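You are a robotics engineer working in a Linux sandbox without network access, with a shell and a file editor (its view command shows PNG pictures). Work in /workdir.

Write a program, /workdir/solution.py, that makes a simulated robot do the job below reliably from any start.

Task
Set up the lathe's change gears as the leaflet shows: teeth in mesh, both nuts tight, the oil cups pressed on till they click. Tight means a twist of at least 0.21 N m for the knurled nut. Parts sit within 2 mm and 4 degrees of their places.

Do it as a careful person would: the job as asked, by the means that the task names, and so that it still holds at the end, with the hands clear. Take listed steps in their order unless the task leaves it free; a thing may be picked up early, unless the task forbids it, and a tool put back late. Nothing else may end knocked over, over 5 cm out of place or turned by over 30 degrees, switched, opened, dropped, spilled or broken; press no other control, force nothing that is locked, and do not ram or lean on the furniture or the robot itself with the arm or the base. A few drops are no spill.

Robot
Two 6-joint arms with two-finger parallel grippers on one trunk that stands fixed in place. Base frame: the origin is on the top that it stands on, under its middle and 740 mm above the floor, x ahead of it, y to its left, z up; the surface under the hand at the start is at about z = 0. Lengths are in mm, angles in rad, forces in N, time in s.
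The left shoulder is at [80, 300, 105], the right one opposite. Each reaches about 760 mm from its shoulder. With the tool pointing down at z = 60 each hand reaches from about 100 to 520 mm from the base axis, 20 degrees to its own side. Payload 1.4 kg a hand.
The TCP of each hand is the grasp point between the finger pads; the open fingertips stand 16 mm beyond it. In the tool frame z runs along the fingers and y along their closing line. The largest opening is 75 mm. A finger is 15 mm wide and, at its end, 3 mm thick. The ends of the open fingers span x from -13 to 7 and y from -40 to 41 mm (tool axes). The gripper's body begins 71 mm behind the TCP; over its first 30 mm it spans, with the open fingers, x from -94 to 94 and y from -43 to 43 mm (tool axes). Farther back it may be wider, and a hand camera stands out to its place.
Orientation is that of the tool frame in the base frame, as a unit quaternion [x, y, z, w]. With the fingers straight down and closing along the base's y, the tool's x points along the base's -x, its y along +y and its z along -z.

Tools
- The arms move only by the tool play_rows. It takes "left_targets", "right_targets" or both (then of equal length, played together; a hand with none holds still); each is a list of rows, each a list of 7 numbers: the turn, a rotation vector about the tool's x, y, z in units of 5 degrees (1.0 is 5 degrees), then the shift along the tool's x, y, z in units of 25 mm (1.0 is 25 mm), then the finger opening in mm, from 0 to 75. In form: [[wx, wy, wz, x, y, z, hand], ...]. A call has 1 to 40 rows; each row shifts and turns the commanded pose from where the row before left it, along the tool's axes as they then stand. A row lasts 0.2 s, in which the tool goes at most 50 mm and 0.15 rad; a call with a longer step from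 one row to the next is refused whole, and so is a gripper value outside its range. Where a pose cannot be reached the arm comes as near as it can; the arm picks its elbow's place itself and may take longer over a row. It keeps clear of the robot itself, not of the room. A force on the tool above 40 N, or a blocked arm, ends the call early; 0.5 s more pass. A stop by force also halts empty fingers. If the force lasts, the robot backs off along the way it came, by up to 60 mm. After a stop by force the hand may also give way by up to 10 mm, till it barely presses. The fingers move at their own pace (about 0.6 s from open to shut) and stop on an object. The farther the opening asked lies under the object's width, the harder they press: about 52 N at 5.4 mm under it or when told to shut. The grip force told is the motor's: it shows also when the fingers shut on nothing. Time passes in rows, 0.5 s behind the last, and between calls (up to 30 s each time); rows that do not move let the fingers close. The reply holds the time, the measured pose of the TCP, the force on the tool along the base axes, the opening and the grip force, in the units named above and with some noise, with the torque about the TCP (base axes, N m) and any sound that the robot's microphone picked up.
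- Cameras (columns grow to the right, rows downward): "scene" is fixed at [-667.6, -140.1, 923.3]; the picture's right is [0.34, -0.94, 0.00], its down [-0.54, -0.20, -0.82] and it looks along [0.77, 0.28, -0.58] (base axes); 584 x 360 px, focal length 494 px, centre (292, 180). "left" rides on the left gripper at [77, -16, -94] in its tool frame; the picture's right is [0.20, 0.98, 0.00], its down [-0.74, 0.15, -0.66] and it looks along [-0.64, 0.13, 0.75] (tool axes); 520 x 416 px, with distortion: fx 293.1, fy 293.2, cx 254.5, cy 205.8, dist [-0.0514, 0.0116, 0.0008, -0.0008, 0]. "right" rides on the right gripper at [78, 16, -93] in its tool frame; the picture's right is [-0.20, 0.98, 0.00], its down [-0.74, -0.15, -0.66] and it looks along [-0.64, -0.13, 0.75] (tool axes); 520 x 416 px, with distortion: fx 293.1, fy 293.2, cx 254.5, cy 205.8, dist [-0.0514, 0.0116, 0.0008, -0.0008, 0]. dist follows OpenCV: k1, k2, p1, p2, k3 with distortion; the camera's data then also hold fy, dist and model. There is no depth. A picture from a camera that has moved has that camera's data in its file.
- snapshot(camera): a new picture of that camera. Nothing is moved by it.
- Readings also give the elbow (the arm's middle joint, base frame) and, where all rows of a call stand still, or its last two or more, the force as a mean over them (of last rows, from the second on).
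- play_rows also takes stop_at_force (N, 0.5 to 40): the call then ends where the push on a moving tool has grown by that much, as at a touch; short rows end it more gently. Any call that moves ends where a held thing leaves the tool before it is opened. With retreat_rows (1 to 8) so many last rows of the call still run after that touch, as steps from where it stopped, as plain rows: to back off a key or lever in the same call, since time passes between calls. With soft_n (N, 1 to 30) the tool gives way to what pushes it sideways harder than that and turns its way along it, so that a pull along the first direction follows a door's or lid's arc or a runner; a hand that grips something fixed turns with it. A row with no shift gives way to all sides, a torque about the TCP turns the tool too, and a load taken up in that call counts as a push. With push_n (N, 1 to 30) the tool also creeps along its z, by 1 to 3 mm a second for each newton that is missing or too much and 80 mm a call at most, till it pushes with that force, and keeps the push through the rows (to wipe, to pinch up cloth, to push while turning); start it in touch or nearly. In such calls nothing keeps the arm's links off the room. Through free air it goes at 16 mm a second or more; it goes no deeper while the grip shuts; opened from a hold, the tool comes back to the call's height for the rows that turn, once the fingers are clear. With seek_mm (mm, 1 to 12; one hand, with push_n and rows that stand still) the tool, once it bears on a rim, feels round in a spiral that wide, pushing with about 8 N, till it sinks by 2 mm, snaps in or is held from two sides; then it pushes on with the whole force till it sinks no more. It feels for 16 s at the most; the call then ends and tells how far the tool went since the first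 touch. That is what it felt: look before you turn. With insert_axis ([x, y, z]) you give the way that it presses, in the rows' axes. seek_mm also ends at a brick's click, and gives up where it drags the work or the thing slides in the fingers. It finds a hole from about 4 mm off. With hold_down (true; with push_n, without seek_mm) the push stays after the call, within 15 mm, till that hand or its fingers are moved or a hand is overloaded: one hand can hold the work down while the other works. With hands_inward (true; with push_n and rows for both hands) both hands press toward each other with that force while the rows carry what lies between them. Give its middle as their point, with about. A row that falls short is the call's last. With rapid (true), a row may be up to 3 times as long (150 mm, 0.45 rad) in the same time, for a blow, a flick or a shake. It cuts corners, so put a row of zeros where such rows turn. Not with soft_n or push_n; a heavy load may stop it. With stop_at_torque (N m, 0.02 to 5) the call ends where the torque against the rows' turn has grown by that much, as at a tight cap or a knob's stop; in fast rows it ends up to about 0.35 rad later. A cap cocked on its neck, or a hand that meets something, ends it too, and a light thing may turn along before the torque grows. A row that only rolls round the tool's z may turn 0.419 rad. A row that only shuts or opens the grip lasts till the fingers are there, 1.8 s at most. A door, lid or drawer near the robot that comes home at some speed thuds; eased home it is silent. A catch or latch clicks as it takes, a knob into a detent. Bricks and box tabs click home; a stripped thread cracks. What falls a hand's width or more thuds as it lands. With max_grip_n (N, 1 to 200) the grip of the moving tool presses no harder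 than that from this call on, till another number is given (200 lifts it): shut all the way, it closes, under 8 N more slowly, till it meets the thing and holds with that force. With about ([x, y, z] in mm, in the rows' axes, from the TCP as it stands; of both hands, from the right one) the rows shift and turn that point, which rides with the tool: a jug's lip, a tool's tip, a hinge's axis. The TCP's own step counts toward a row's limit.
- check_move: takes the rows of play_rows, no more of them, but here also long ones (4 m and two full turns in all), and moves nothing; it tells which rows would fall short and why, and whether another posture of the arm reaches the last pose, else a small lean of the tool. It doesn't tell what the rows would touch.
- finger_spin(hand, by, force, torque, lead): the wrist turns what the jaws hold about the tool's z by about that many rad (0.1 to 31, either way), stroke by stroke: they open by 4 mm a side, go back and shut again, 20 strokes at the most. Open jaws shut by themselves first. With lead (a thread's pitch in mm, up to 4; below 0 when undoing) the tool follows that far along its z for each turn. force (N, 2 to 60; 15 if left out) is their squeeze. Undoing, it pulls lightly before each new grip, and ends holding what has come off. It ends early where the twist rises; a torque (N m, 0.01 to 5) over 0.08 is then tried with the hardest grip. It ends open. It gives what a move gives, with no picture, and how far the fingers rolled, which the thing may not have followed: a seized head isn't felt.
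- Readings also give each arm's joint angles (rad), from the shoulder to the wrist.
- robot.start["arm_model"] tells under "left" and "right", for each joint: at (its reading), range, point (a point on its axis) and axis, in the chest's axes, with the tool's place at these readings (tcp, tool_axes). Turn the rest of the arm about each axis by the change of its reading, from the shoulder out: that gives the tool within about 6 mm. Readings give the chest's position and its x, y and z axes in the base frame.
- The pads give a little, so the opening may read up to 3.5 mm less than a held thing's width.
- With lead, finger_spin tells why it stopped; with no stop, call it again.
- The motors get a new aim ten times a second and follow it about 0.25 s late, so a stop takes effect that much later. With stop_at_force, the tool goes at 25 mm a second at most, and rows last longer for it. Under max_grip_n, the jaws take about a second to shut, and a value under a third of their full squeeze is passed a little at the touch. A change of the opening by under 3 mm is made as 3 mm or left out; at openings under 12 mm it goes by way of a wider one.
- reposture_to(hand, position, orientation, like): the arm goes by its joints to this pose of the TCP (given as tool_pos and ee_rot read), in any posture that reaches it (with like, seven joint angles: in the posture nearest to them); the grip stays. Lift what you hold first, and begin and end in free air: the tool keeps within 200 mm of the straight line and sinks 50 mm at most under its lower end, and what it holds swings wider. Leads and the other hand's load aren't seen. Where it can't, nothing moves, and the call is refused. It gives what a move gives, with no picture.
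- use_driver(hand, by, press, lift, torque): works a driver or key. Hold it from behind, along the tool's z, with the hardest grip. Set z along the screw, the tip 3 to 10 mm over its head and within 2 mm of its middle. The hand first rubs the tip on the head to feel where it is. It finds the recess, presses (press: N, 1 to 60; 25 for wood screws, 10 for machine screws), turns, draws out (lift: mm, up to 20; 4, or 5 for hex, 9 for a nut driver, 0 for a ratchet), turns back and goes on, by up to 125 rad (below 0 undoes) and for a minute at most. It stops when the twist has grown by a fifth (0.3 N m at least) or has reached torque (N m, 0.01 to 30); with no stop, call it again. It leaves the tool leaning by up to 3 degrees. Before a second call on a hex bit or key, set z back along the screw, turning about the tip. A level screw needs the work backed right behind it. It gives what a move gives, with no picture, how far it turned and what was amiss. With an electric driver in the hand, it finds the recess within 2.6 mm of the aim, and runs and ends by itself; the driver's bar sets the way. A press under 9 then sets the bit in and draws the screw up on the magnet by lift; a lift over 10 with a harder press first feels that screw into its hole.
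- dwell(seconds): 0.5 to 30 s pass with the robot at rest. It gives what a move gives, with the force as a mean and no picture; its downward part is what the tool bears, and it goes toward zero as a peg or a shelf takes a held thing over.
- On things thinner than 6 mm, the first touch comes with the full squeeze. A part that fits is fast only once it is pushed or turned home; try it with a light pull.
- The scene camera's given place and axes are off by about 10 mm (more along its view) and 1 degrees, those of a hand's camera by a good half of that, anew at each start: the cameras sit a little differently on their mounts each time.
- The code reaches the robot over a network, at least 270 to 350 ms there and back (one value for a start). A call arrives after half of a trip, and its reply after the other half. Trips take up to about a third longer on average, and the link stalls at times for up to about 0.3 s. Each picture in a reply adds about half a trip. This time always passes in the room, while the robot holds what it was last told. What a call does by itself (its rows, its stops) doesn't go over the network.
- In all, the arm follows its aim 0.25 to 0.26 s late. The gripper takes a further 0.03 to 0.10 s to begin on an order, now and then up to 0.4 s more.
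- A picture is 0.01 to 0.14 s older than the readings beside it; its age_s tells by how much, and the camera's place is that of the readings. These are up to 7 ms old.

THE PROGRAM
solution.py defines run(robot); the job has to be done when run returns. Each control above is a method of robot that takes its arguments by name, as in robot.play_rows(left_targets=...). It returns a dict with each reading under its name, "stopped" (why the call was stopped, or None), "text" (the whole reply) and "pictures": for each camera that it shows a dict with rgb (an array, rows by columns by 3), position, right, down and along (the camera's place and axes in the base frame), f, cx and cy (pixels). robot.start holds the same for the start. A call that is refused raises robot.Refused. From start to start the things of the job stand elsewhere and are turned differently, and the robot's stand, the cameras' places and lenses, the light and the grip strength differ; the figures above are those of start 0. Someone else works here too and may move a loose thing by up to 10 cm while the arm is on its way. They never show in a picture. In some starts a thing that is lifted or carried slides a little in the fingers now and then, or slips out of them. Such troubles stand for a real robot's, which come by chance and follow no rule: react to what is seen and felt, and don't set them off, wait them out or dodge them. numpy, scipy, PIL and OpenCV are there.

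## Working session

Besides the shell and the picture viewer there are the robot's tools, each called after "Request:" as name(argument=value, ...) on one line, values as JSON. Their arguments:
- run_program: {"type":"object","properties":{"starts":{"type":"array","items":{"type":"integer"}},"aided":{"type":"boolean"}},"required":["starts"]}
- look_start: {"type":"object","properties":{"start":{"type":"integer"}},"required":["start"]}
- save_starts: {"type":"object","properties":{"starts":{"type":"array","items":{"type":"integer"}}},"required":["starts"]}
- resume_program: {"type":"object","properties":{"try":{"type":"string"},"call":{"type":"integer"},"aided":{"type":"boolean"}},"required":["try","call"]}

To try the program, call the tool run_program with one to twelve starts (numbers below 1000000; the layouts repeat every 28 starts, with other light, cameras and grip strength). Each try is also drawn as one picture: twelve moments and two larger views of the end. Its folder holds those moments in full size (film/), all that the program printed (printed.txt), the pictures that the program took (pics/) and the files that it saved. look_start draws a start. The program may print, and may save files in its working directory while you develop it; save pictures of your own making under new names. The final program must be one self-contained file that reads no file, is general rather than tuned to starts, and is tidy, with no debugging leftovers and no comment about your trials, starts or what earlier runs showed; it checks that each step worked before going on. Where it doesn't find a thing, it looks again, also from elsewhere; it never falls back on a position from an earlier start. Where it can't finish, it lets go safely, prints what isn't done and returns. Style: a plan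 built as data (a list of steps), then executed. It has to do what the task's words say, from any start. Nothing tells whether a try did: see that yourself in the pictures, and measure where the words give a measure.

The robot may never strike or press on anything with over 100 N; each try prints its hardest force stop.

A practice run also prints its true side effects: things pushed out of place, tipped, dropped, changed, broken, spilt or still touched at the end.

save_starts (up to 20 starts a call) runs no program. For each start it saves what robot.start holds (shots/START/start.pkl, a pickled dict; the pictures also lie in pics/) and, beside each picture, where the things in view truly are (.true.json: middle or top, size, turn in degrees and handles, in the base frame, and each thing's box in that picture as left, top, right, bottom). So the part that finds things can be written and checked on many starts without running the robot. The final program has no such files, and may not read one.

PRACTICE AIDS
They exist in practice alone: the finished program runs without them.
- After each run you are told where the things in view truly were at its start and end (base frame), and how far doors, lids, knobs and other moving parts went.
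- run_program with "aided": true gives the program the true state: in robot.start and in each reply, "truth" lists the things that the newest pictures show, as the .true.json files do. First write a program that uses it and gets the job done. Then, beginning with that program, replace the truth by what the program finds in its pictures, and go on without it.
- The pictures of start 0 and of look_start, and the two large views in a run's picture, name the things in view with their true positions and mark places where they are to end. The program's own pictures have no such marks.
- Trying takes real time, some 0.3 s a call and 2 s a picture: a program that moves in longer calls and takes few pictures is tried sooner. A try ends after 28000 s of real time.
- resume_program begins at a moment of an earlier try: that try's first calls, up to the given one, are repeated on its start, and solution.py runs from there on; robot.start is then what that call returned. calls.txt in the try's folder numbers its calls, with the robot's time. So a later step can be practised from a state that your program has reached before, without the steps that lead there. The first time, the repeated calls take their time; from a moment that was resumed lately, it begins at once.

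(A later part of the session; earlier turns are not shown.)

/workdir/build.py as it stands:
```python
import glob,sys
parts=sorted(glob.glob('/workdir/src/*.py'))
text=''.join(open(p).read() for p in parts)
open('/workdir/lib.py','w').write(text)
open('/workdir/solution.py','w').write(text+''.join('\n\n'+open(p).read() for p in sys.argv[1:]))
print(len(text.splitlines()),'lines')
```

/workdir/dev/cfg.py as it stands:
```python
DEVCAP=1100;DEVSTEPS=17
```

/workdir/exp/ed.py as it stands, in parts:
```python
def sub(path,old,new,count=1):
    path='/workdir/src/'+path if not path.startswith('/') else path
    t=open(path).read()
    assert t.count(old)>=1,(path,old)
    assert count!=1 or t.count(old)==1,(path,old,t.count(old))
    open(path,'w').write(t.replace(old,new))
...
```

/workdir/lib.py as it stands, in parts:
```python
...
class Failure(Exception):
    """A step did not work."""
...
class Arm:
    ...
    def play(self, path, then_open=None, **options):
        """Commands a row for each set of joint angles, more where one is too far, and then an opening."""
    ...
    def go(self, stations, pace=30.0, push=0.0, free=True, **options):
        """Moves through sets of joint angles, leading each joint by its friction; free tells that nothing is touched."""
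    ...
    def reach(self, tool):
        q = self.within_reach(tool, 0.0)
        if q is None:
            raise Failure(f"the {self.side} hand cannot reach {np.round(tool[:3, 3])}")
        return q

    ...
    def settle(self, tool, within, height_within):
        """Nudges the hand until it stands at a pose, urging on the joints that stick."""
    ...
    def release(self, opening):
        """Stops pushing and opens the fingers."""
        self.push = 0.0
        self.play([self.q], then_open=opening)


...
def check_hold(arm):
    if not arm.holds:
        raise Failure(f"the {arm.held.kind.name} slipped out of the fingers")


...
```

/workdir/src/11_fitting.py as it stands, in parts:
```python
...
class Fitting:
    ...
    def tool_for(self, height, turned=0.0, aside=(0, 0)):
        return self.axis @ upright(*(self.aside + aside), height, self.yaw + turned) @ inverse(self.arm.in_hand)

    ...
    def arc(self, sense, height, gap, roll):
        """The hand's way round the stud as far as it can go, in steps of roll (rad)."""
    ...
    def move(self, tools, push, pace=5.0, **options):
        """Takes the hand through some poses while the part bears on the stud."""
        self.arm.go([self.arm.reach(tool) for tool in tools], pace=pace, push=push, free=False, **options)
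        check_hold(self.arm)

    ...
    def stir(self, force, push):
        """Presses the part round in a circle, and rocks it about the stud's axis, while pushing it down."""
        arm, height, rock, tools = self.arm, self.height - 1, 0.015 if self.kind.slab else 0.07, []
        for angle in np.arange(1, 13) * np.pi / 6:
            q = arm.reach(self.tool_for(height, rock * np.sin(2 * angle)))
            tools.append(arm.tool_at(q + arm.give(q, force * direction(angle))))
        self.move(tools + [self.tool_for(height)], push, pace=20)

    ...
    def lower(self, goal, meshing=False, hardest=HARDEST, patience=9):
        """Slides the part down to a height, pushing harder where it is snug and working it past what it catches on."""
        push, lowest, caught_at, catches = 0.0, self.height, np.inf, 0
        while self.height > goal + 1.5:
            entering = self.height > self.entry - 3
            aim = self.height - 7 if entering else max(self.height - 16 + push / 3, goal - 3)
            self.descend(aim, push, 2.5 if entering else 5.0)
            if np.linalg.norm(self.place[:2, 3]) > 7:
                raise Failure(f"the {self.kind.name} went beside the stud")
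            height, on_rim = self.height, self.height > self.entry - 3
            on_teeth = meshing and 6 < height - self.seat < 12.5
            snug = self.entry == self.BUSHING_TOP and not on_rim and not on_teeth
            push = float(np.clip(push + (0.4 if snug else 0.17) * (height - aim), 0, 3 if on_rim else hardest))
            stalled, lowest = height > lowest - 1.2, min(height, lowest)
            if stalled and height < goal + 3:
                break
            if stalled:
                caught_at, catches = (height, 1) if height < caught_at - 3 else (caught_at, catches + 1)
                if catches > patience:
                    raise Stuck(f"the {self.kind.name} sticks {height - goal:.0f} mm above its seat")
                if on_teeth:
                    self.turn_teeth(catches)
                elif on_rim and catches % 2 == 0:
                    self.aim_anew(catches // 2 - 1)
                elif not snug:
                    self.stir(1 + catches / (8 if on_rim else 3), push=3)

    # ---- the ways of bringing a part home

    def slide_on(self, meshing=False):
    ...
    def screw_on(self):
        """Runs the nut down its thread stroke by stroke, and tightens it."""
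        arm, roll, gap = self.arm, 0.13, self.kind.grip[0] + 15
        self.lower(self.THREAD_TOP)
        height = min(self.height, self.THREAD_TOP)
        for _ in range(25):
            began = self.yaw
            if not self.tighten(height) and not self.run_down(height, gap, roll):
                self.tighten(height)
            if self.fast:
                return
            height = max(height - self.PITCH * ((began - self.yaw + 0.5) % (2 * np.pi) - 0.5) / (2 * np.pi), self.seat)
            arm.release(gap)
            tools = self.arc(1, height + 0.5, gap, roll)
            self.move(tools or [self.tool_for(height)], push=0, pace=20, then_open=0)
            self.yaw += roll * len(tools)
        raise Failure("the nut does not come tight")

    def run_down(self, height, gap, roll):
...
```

```bash
cd /workdir && cat > /tmp/e1.py <<'EOF'
import sys; sys.path.insert(0,'exp')
from ed import *
sub('11_fitting.py','''            arm.release(gap)
            tools = self.arc(1, height + 0.5, gap, roll)
            self.move(tools or [self.tool_for(height)], push=0, pace=20, then_open=0)
            self.yaw += roll * len(tools)
        raise Failure("the nut does not come tight")
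''','''            self.grip_anew(height, gap, roll)
        raise Failure("the nut does not come tight")

    def grip_anew(self, height, gap, roll):
        """Opens the fingers, turns them back round the nut and shuts them on it again."""
        arm = self.arm
        arm.release(gap)
        tools = self.arc(1, height + 0.5, gap, roll)
        self.yaw += roll * len(tools)
        arm.go([arm.reach(tool) for tool in tools or [self.tool_for(height)]], pace=20)
        arm.settle(self.tool_for(height + 0.5), 3.5, 2.2)
        arm.play([], then_open=0)
        check_hold(arm)
''')
sub('11_fitting.py','''        arm, roll, gap = self.arm, 0.13, self.kind.grip[0] + 15
        self.lower(self.THREAD_TOP)''','''        roll, gap = 0.13, self.kind.grip[0] + 15
        self.lower(self.THREAD_TOP)''')
sub('11_fitting.py','''                elif not snug:
                    self.stir(1 + catches / (8 if on_rim else 3), push=3)
''','''                elif not snug:
                    self.stir(1 + catches / (8 if on_rim else 3), push=3)
                elif push >= hardest:
                    self.stir(1.5 + catches / 2, push=0.75 * hardest)
''')
EOF
python /tmp/e1.py && cat exp/ed.py | head -20; cat src/07_bench.py
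```

```text
def sub(path,old,new,count=1):
    path='/workdir/src/'+path if not path.startswith('/') else path
    t=open(path).read()
    assert t.count(old)>=1,(path,old)
    assert count!=1 or t.count(old)==1,(path,old,t.count(old))
    open(path,'w').write(t.replace(old,new))
def between(path,first,last,new):
    path='/workdir/src/'+path
    t=open(path).read();assert t.count(first)==1,(first,t.count(first));a=t.index(first);b=t.index(last,a+1) if last else len(t)
    open(path,'w').write(t[:a]+new+t[b:])


# ---------------------------------------------------------------- the bench and what is seen on it

@dataclass
class Sighting:
    merit: float
    kind: Kind
    frame: np.ndarray


def gap_between(first, second):
    """The level distance between the middles of two things or sightings."""
    return np.linalg.norm((apply(first.frame, first.kind.middle) - apply(second.frame, second.kind.middle))[:2])


def footprint(thing):
    """The middles and the radius of circles that a thing or a sighting covers on the table."""
    kind = thing.kind
    if not lies(thing.frame):
        return apply(thing.frame, [kind.middle])[:, :2], kind.girth
    radius = min(kind.rounds[-1][1], kind.height / 2)
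    return apply(thing.frame, np.outer(np.linspace(radius, kind.height - radius, 3), UP))[:, :2], radius


def overlap(first, second):
    """By how much two things or sightings would be in each other's way."""
    (these, this), (those, that) = footprint(first), footprint(second)
    return this + that - np.linalg.norm(these[:, None] - those, axis=2).min()


class Bench:
    """The arms and the things, kept up to date from pictures."""

    FIT_NOISE = spread_of(0.002, 0.002, 0.15, 0.25)
    SIGHT = 450.0       # how far from a hand's camera parts are sought
    TRUSTED, SURE = 0.3, 0.6
    SPOTS = grid(np.arange(-100, 701, 20), np.arange(-700, 701, 20), 0)

    def __init__(self, robot, wanted):
        self.robot, self.belief, self.wanted = robot, Belief(), list(wanted)
        self.arms = [Arm(robot, side, self.belief) for side in ("left", "right")]
        self.main = self.plate = self.rack = self.last_known = None
        self.loose, self.fitted, self.fixtures = [], [], [(MAST, np.eye(4))]
        self.toppled, self.searches = set(), 0      # the kinds of which a part may lie on its side; searches in vain
        self.woods = {"scene": [], "left": [], "right": []}
        self.bare = np.zeros((41, 71), np.uint8)    # the spots at which the wooden top has been seen

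    @property
    def helper(self):
        return self.arms[self.main is self.arms[0]]

    def standing(self, but=None):
        """Kind and frame of the things that stay where they are."""
        plate = [] if self.plate in (None, but) else [(PLATE, self.plate.frame)]
        return plate + [(kind, self.plate.frame @ place) for kind, place in self.fitted] + self.fixtures

    def carried(self, but=None):
        return [(arm.held.kind, arm.tool @ arm.in_hand) for arm in self.arms if arm.held not in (None, but)]

    def shapes(self, but=None):
        """Kind and frame of every known thing that is not in a hand."""
        loose = [(thing.kind, thing.frame) for thing in self.loose if thing is not but and thing.trust > self.TRUSTED]
        ribs = [(RIB, self.rib_under(thing.frame)) for thing in self.loose
                if thing.kind is WASHER and self.on_rack(thing.frame[:3, 3]) and thing.frame[2, 3] > RACK_FLOOR + 2]
        return self.standing(but) + loose + ribs

    def rib_under(self, washer):
        """The rib of the rack that a washer lies on, or leans against."""
        local = inverse(self.rack) @ washer
        behind = (RACK_TOP - local[2, 3]) * local[2, 2] / -local[0, 2] - 6 * np.sign(local[0, 2]) if leans(local) else 0
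        return self.rack @ pose((local[0, 3] + np.clip(behind, -19, 19), local[1, 3], 0))

    def candidates(self, kind, trust=TRUSTED):
        things = [thing for thing in self.loose if thing.kind is kind and thing.trust > trust]
        return sorted(things, key=lambda thing: -thing.trust)

    def lose(self, kind, point):
        """Notes that a part went missing near a point, and may have fallen over."""
        self.last_known = point * [1, 1, 0]
        self.toppled.add(kind)

    def at_stud(self, thing):
        """Whether a stud stands where a thing or a sighting would be."""
        middles, radius = footprint(thing)
        studs = apply(self.plate.frame, [(x, 0, 0) for x in STUDS.values()])[:, :2]
        return np.linalg.norm(middles[:, None] - studs, axis=2).min() < max(12, radius + 4)

    def on_rack(self, point):
        return (np.abs(apply(inverse(self.rack), point)[:2]) < (165, 38)).all()

    def table_spots(self):
        """The spots that lie well inside the top's edge, each with whether it has been seen bare."""
        bare = cv2.erode(self.bare, disc(3)).ravel() > 0
        edge = cv2.convexHull(self.SPOTS[bare, :2].astype(np.float32))
        return [(spot, seen) for spot, seen in zip(self.SPOTS, bare)
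                if edge is not None and cv2.pointPolygonTest(edge, spot[:2].tolist(), True) > 45]

    def level_for(self, kind, point):
        """The height of what a part lies on at this place."""
        if (np.abs(apply(inverse(self.plate.frame), point)[:2]) < (108, 52)).all():
            return PLATE.slab[1]
        return RACK_TOP if kind in (BAR, WASHER) and self.on_rack(point) else 0.0

    # ---- pictures

    def look(self, arm):
        """A picture from a hand's camera, or from the scene camera if there is no arm."""
        if arm:
            picture = arm.develop(arm.snapshot())
        else:
            data = self.robot.snapshot(camera="scene")["pictures"]["scene"]
            picture = Picture(data, camera_of(data))
        for other in self.arms:
            points = other.chain.links(other.q)[1]
            foot = points[0] * [1, 1, 0]
            picture.cover_balls(balls_along(foot, points[1], 40))
            picture.cover([foot + grid((-45, 45), (-112, 112), 4)], grow=2)
            if other is not arm:
                picture.cover_balls(np.vstack([other.balls(other.q, other.gap), balls_along(points[1], points[2], 45)]))
        woods, tint = self.woods[arm.side if arm else "scene"], picture.wood_tint()
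        woods += [] if tint is None else [tint]
        picture.wood = np.median(woods, axis=0) if woods else WOOD
        return picture

    @staticmethod
    def in_front(picture, kind, frame, shapes):
        """Those of the shapes that may hide some of a thing."""
        def off_sight(other, place):
            way = frame[:3, 3] - picture.eye
            share = np.clip((place[:3, 3] - picture.eye) @ way / (way @ way), 0, 1)
            return np.linalg.norm(place[:3, 3] - picture.eye - share * way) - other.radius - other.height
        return [shape for shape in shapes if off_sight(*shape) < kind.radius]

    def share_in_view(self, picture, kind, frame, shapes):
        middle = apply(frame, kind.middle)
        points = 0.7 * apply(frame, np.vstack(solids(kind))) + 0.3 * middle
        shown = picture.shows(points)
        for other, place in self.in_front(picture, kind, frame, shapes):
            shown &= ~hides(other, place, points, picture.eye, 0.5)
        return shown.mean()

    # ---- finding parts

    def guesses(self, picture, kind):
        """Scores and frames of what has a kind's colour and silhouette, or its edges where one is known to be."""
        found = []
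        for thing in self.candidates(kind):
            middle = apply(thing.frame, kind.middle)
            if np.linalg.norm(middle - picture.eye) < 190 and picture.shows(middle[None])[0]:
                frame, quality = self.homed(picture, kind, thing.frame)
                found += [(0.6, frame)] if quality > (0.7 if kind.slab else 0.53) else []
        if kind is BAR:
            frame, score = vote_bar([picture], upright(*picture.eye[:2]), self.SIGHT)
            frame = self.rested(picture, kind, shifted(frame, UP * RACK_TOP))
            return found + ([(score, frame), (score, self.homed(picture, kind, frame)[0])] if score > 0.3 else [])
        for frame in blots(picture, kind, self.SIGHT):
            found.append(match(picture, kind, self.rested(picture, kind, frame), kind.radius / 2 + 6))
            if kind in self.toppled and kind in ROLLING and np.linalg.norm(frame[:3, 3] - picture.eye) < 360:
                found += self.lying_guesses(picture, kind, frame)
        return found

    def homed(self, picture, kind, frame):
        """The frame slid over the table to where the picture has a part's edges, and the share of them found."""
        starts = [shifted(frame, shift) for shift in ((0, 0, 0), (4, 0, 0), (-4, 0, 0), (0, 4, 0), (0, -4, 0))]
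        others = self.in_front(picture, kind, frame, self.standing() + self.carried())
        fit = fit_best(picture, kind, starts, spread_of(0.01, 0.05, 5, 1), (10, 6, 4, 2, 2), others)
        return nudged(frame, nudge_between(frame, fit.frame) * [0, 0, 1, 1, 1, 0]), fit.merit

    def lying_guesses(self, picture, kind, blot):
        """The same for a part on its side; of one whose ends look alike, with its top toward the main arm."""
        def attempt(heading):
            frame = shifted(laid(kind, blot[:3, 3], heading), UP * 2)
            frame = shifted(frame, UP * (kind.middle[2] - apply(frame, kind.middle)[2]))
            return match(picture, kind, self.rested(picture, kind, frame), kind.height / 3 + 6)
        turns = np.arange(-4, 12 if kind is BUSHING else 4) + 0.5
        rough = sorted(map(attempt, self.main.bearing(blot[:3, 3]) + np.pi + turns * np.pi / 8), key=lambda each: -each[0])
        return [max([first] + [attempt(pointing(first[1]) + more) for more in (0.13, -0.13)], key=lambda each: each[0])
                for first in rough[:4] if first[0] > 0.3]

    def rested(self, picture, kind, frame):
        """The frame slid along the line of sight until the thing lies on something."""
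        middle = apply(frame, kind.middle)
        rise = middle[2] - underside(kind, frame) if lies(frame) else kind.middle[2]
        for level in (PLATE.slab[1], RACK_TOP, 0.0):
            place = picture.on_level(picture.project(middle), level + rise)[0]
            if self.level_for(kind, place) == level:
                break
        return shifted(frame, place - middle)

    def propped(self, picture, kind, frame):
        """The same as homed for a part that may lean on something, or lie lower than thought."""
        def raised(frame, rise):
            middle = apply(frame, kind.middle)
            return shifted(frame, picture.on_level(picture.project(middle), middle[2] + rise)[0] - middle)
        starts = [raised(upright(*frame[:3, 3]), rise) for rise in (4, 0, -4, -8)]
        fit = fit_leaning(picture, kind, starts, self.in_front(picture, kind, frame, self.standing() + self.carried()))
        frame = fit.frame if leans(fit.frame) else upright(*fit.frame[:3, 3], yaw_of(fit.frame))
        levels = [0.0, self.level_for(kind, frame[:3, 3])] + [RACK_FLOOR] * int(self.on_rack(frame[:3, 3]))
        rise = min((level - underside(kind, frame) for level in levels), key=abs)
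        return raised(frame, rise), fit.merit

    def sighting(self, picture, kind, score, frame):
        """A guess, weighed by how well the picture has the part's edges there."""
        others = self.in_front(picture, kind, frame, self.standing() + self.carried())
        fit = fit_thing(picture, kind, frame, spread_of(0.01, 0.15 if lies(frame) else 0.05, 4, 1), (4, 3, 2, 2), others)
        quality = fit.merit
        if lies(frame):
            score, frame = 0.9 * score, laid(kind, apply(frame, kind.middle), pointing(fit.frame), underside(kind, frame))
        elif quality < 0.7 and kind in self.toppled and not kind.slab and np.linalg.norm(frame[:3, 3] - picture.eye) < 300:
            other, better = self.propped(picture, kind, frame)
            frame, quality = (other, better) if better > max(0.75, quality + 0.15) else (frame, quality)
        return Sighting(score * quality, kind, frame)

    def sightings(self, picture):
        """The wanted parts that a picture shows; of two in one place, the likelier."""
        found, kept, solid = [], [], self.standing() + self.carried()
        for kind in set(self.wanted):
            for score, frame in self.guesses(picture, kind):
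                if (score > 0.3 and not self.at_stud(Sighting(score, kind, frame))
                        and self.share_in_view(picture, kind, frame, solid) > 0.6):
                    found.append(self.sighting(picture, kind, score, frame))
        for sighting in sorted(found, key=lambda each: -each.merit):
            if sighting.merit > (0.35 if lies(sighting.frame) else 0.22) and not any(overlap(sighting, other) > 4 for other in kept):
                kept.append(sighting)
        return kept

    def review(self, picture):
        """Brings the loose parts up to date with a picture; returns those that it shows."""
        unseen, seen, near = list(self.loose), [], np.linalg.norm(self.SPOTS - picture.eye, axis=1) < 600
        self.bare |= (near & (picture.sample("wood", self.SPOTS) > 0.5)).reshape(self.bare.shape)
        for sighting in self.sightings(picture):
            distance = np.linalg.norm(sighting.frame[:3, 3] - picture.eye)
            near = [thing for thing in unseen if thing.kind is sighting.kind
                    and gap_between(thing, sighting) < 10 + 0.04 * max(distance, thing.seen_from)]
            thing = min(near, key=lambda each: gap_between(each, sighting), default=None)
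            if thing:
                unseen.remove(thing)
            elif sighting.merit < 0.45 and any(other.trust > self.SURE and gap_between(other, sighting) < other.kind.radius + 5
                                               for other in unseen):
                continue
            else:
                thing = Thing(self.belief, sighting.kind, sighting.frame)
            if distance < max(1.2 * thing.seen_from, 220):
                reverse = thing.kind in (SPACER, CUP) and thing.frame[:3, 2] @ sighting.frame[:3, 2] < -0.5
                frame = end_for_end(thing.kind, sighting.frame) if reverse else sighting.frame
                thing.put(frame, Thing.PROPPED if leans(frame) else Thing.RESTING)
                thing.seen_from = distance
            thing.trust = min(thing.trust + sighting.merit * min(1, 350 / distance), 1.5)
            seen.append(thing)
        for thing in unseen:
            distance = np.linalg.norm(thing.frame[:3, 3] - picture.eye)
            if any(overlap(thing, other) > 8 for other in seen):
                thing.trust -= 200 / distance
            elif distance < 420 and self.share_in_view(picture, thing.kind, thing.frame,
                                                       self.shapes(thing) + self.carried()) > 0.9:
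                thing.trust -= (200 / distance) ** 2
        self.loose = seen + [thing for thing in unseen if thing.trust > 0]
        return seen

    # ---- measuring

    def expectation(self, arm, thing):
        """How a thing's place in the camera's view depends on the belief, and how unsure it is."""
        slopes = -arm.slopes(thing.frame[:3, 3])
        slopes[:, thing.slot] = np.eye(6)
        return slopes, slopes @ self.belief.spread @ slopes.T + self.FIT_NOISE

    def learn(self, arm, picture, thing, fit):
        sight = thing.frame[:3, 3] - picture.eye
        along = np.r_[0, 0, 0, sight * np.linalg.norm(sight) * 0.15 / (picture.focal[0] * thing.kind.radius)]
        self.belief.learn(self.expectation(arm, thing)[0], self.FIT_NOISE + np.outer(along, along), fit.information,
                          fit.information @ nudge_between(thing.frame, fit.frame) + fit.pull)
        picture.camera = arm.tool @ arm.mount

    def fit(self, arm, picture, thing, starts, reaches):
        others = self.in_front(picture, thing.kind, starts[0], self.shapes(thing) + self.carried())
        return fit_best(picture, thing.kind, starts, self.expectation(arm, thing)[1], reaches, others)

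    def measure_part(self, arm, picture, thing):
        """Learns exactly where a part is that a review has just shown; tells whether its edges agreed."""
        starts = [thing.frame @ pose((slide, 0, 0)) for slide in ((0, 4, -4, 8, -8) if thing.kind.slab else (0,))]
        fit = self.fit(arm, picture, thing, starts, (8, 5, 3, 2, 2))
        if fit.quality > 0.45 and thing.kind.teeth:
            thing.put(thing.frame @ upright(0, 0, 0, yaw_of(inverse(thing.frame) @ fit.frame)))
        if fit.quality > 0.45:
            self.learn(arm, picture, thing, fit)
            if thing.kind is CUP and CUP in self.toppled and self.wrong_way_round(picture, thing.frame):
                thing.put(end_for_end(CUP, thing.frame))
        return fit.quality > 0.45

    @staticmethod
    def wrong_way_round(picture, frame):
        """Whether a cup shows its dark bore where its top should be, or its top where the bore should."""
        facing = unit(apply(inverse(frame), picture.eye) - CUP.middle)[2]
        middle, rim = (apply(frame, np.vstack([ring(0, radius, CUP.height if facing > 0 else 1, np.arange(12) * np.pi / 6)[0]
                                               for radius in radii])) for radii in ((1, 2, 3), (5, 6)))
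        if abs(facing) < 0.35 or not picture.shows(np.vstack([middle, rim])).all():
            return False
        return (np.percentile(picture.brightness(middle), 25) - np.median(picture.brightness(rim)) < -0.6) == (facing > 0)

    def measure_plate(self, arm, picture):
        """Learns from the plate where it is expected; tells whether it was there."""
        frame = self.plate.frame
        around = [shifted(frame, direction(way) * 7) for way in np.arange(4) * np.pi / 2]
        for starts, reaches in (([frame], (5, 3, 2, 2)), ([frame, *around], (16, 12, 8, 5, 3, 2, 2))):
            fit = self.fit(arm, picture, self.plate, starts, reaches)
            if fit.count < 20:
                break
            if fit.quality > 0.52 + 9 / fit.count:
                self.learn(arm, picture, self.plate, fit)
                return True
        return False

    def ways_round(self, frame):
        """A frame of the plate and the reverse one with the same studs; once that is settled, only the right one."""
        ways = [frame, frame @ upright(2 * STUDS["B"], 0, 0, np.pi)]
        return [max(ways, key=lambda way: way[:3, 0] @ self.plate.frame[:3, 0])] if self.main else ways

    def recognise_plate(self, arm, picture):
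        """Seeks the plate near where it is expected; tells whether it was found, and for sure which way round."""
        frame, score = vote_plate([picture], self.plate.frame, 120)
        leans = [pose(rotation=turn(lean)) for lean in 0.06 * np.array([(0, 0, 0), (1, 0, 0), (-1, 0, 0), (0, 1, 0), (0, -1, 0)])]
        for _ in range(4):
            starts = [way @ lean for way in self.ways_round(frame) for lean in leans]
            frame = self.fit(arm, picture, self.plate, starts, (16, 12, 8, 5, 3, 2, 2)).frame
        fits = [self.fit(arm, picture, self.plate, [way], (8, 5, 3, 2, 2)) for way in self.ways_round(frame)]
        *others, fit = sorted(fits, key=lambda each: each.quality)
        if score < 0.2 or fit.count < 80 or fit.quality < max([0.55] + [other.quality + 0.1 for other in others]):
            return False
        if self.main in (None, arm):
            self.plate.put(upright(*fit.frame[:2, 3], 0, yaw_of(fit.frame)), Thing.UNSURE)
        self.learn(arm, picture, self.plate, fit)
        return True

    def measure_held(self, arm, picture):
        """Learns how a part sits in the fingers. Returns how far it has slid in them; None if it does not show well."""
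        def shows(points):
            local = apply(inverse(tool), points)
            return picture.shows(points) | before_fingers(local, arm.mount[:3, 3], arm.gap) & picture.frames(points)
        tool, kind = arm.tool, arm.held.kind
        frame, pads = tool @ arm.in_hand, tool[:3, 1]
        lever = adjoint(shifted(tool @ pose((0, 0, 10)), -frame[:3, 3]))
        spread = lever @ np.diag(np.square([0.008, 0.012, 0.008, 2 if kind.slab else 0.8, 0.4, 0.6])) @ lever.T
        fit = fit_best(picture, kind, [frame], spread, (6, 4, 3, 2, 2), shows=shows)
        if fit.quality < 0.85:
            across = unit(np.cross(pads, apply(frame, kind.middle) - picture.eye))
            starts = [shifted(frame, across * aside + np.cross(across, pads) * deeper)
                      for aside in np.arange(-12, 13, 3) for deeper in (0, -5, 5)]
            other = fit_best(picture, kind, starts, spread, (6, 4, 3, 2, 2), shows=shows)
            moved = abs((other.frame - fit.frame)[:3, 3] @ across) > 2
            fit = other if other.quality > fit.quality + (0.08 if moved else 0.2) else fit
        if fit.quality < 0.45:
            return None
        arm.in_hand = inverse(tool) @ fit.frame
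        return np.linalg.norm((fit.frame - frame)[:3, 3])

    def heights_on_stud(self, picture, kind, axis, heights):
        """How well a picture shows a part on a stud's axis near each of some heights: pairs of quality and height."""
        others, found = self.standing() + self.carried(), []
        phases = np.arange(4) * np.pi / 2 / kind.teeth if kind.teeth else [0]
        spread = spread_of(0.01, 0.05 if kind.teeth else 0.01, 0.3, 2)
        for frame in (axis @ upright(0, 0, *place) for place in itertools.product(heights, phases)):
            if coloured(picture, kind, frame):
                fit = fit_thing(picture, kind, frame, spread, (4, 3, 2, 2), others, teeth=True)
                found.append((fit.merit, (inverse(axis) @ fit.frame)[2, 3]))
        return found

    def leaning_on_stud(self, picture, kind, axis, heights):
        """The same for a part that may sit askew: the best quality, and the frame from the foot of the stud."""
        fit = fit_leaning(picture, kind, [axis @ upright(0, 0, height) for height in heights], self.standing() + self.carried())
        place = inverse(axis) @ fit.frame
        likely = stands(place) and np.linalg.norm(place[:2, 3]) < 6 and coloured(picture, kind, fit.frame)
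        return fit.merit * likely, place if leans(place) else upright(0, 0, place[2, 3])
```

```bash
cd /workdir && python build.py dev/common.py dev/t4.py dev/cfg.py && python -c "import solution" && rm -rf bak/src_054 && cp -r src bak/src_054
```

```text
2486 lines
```

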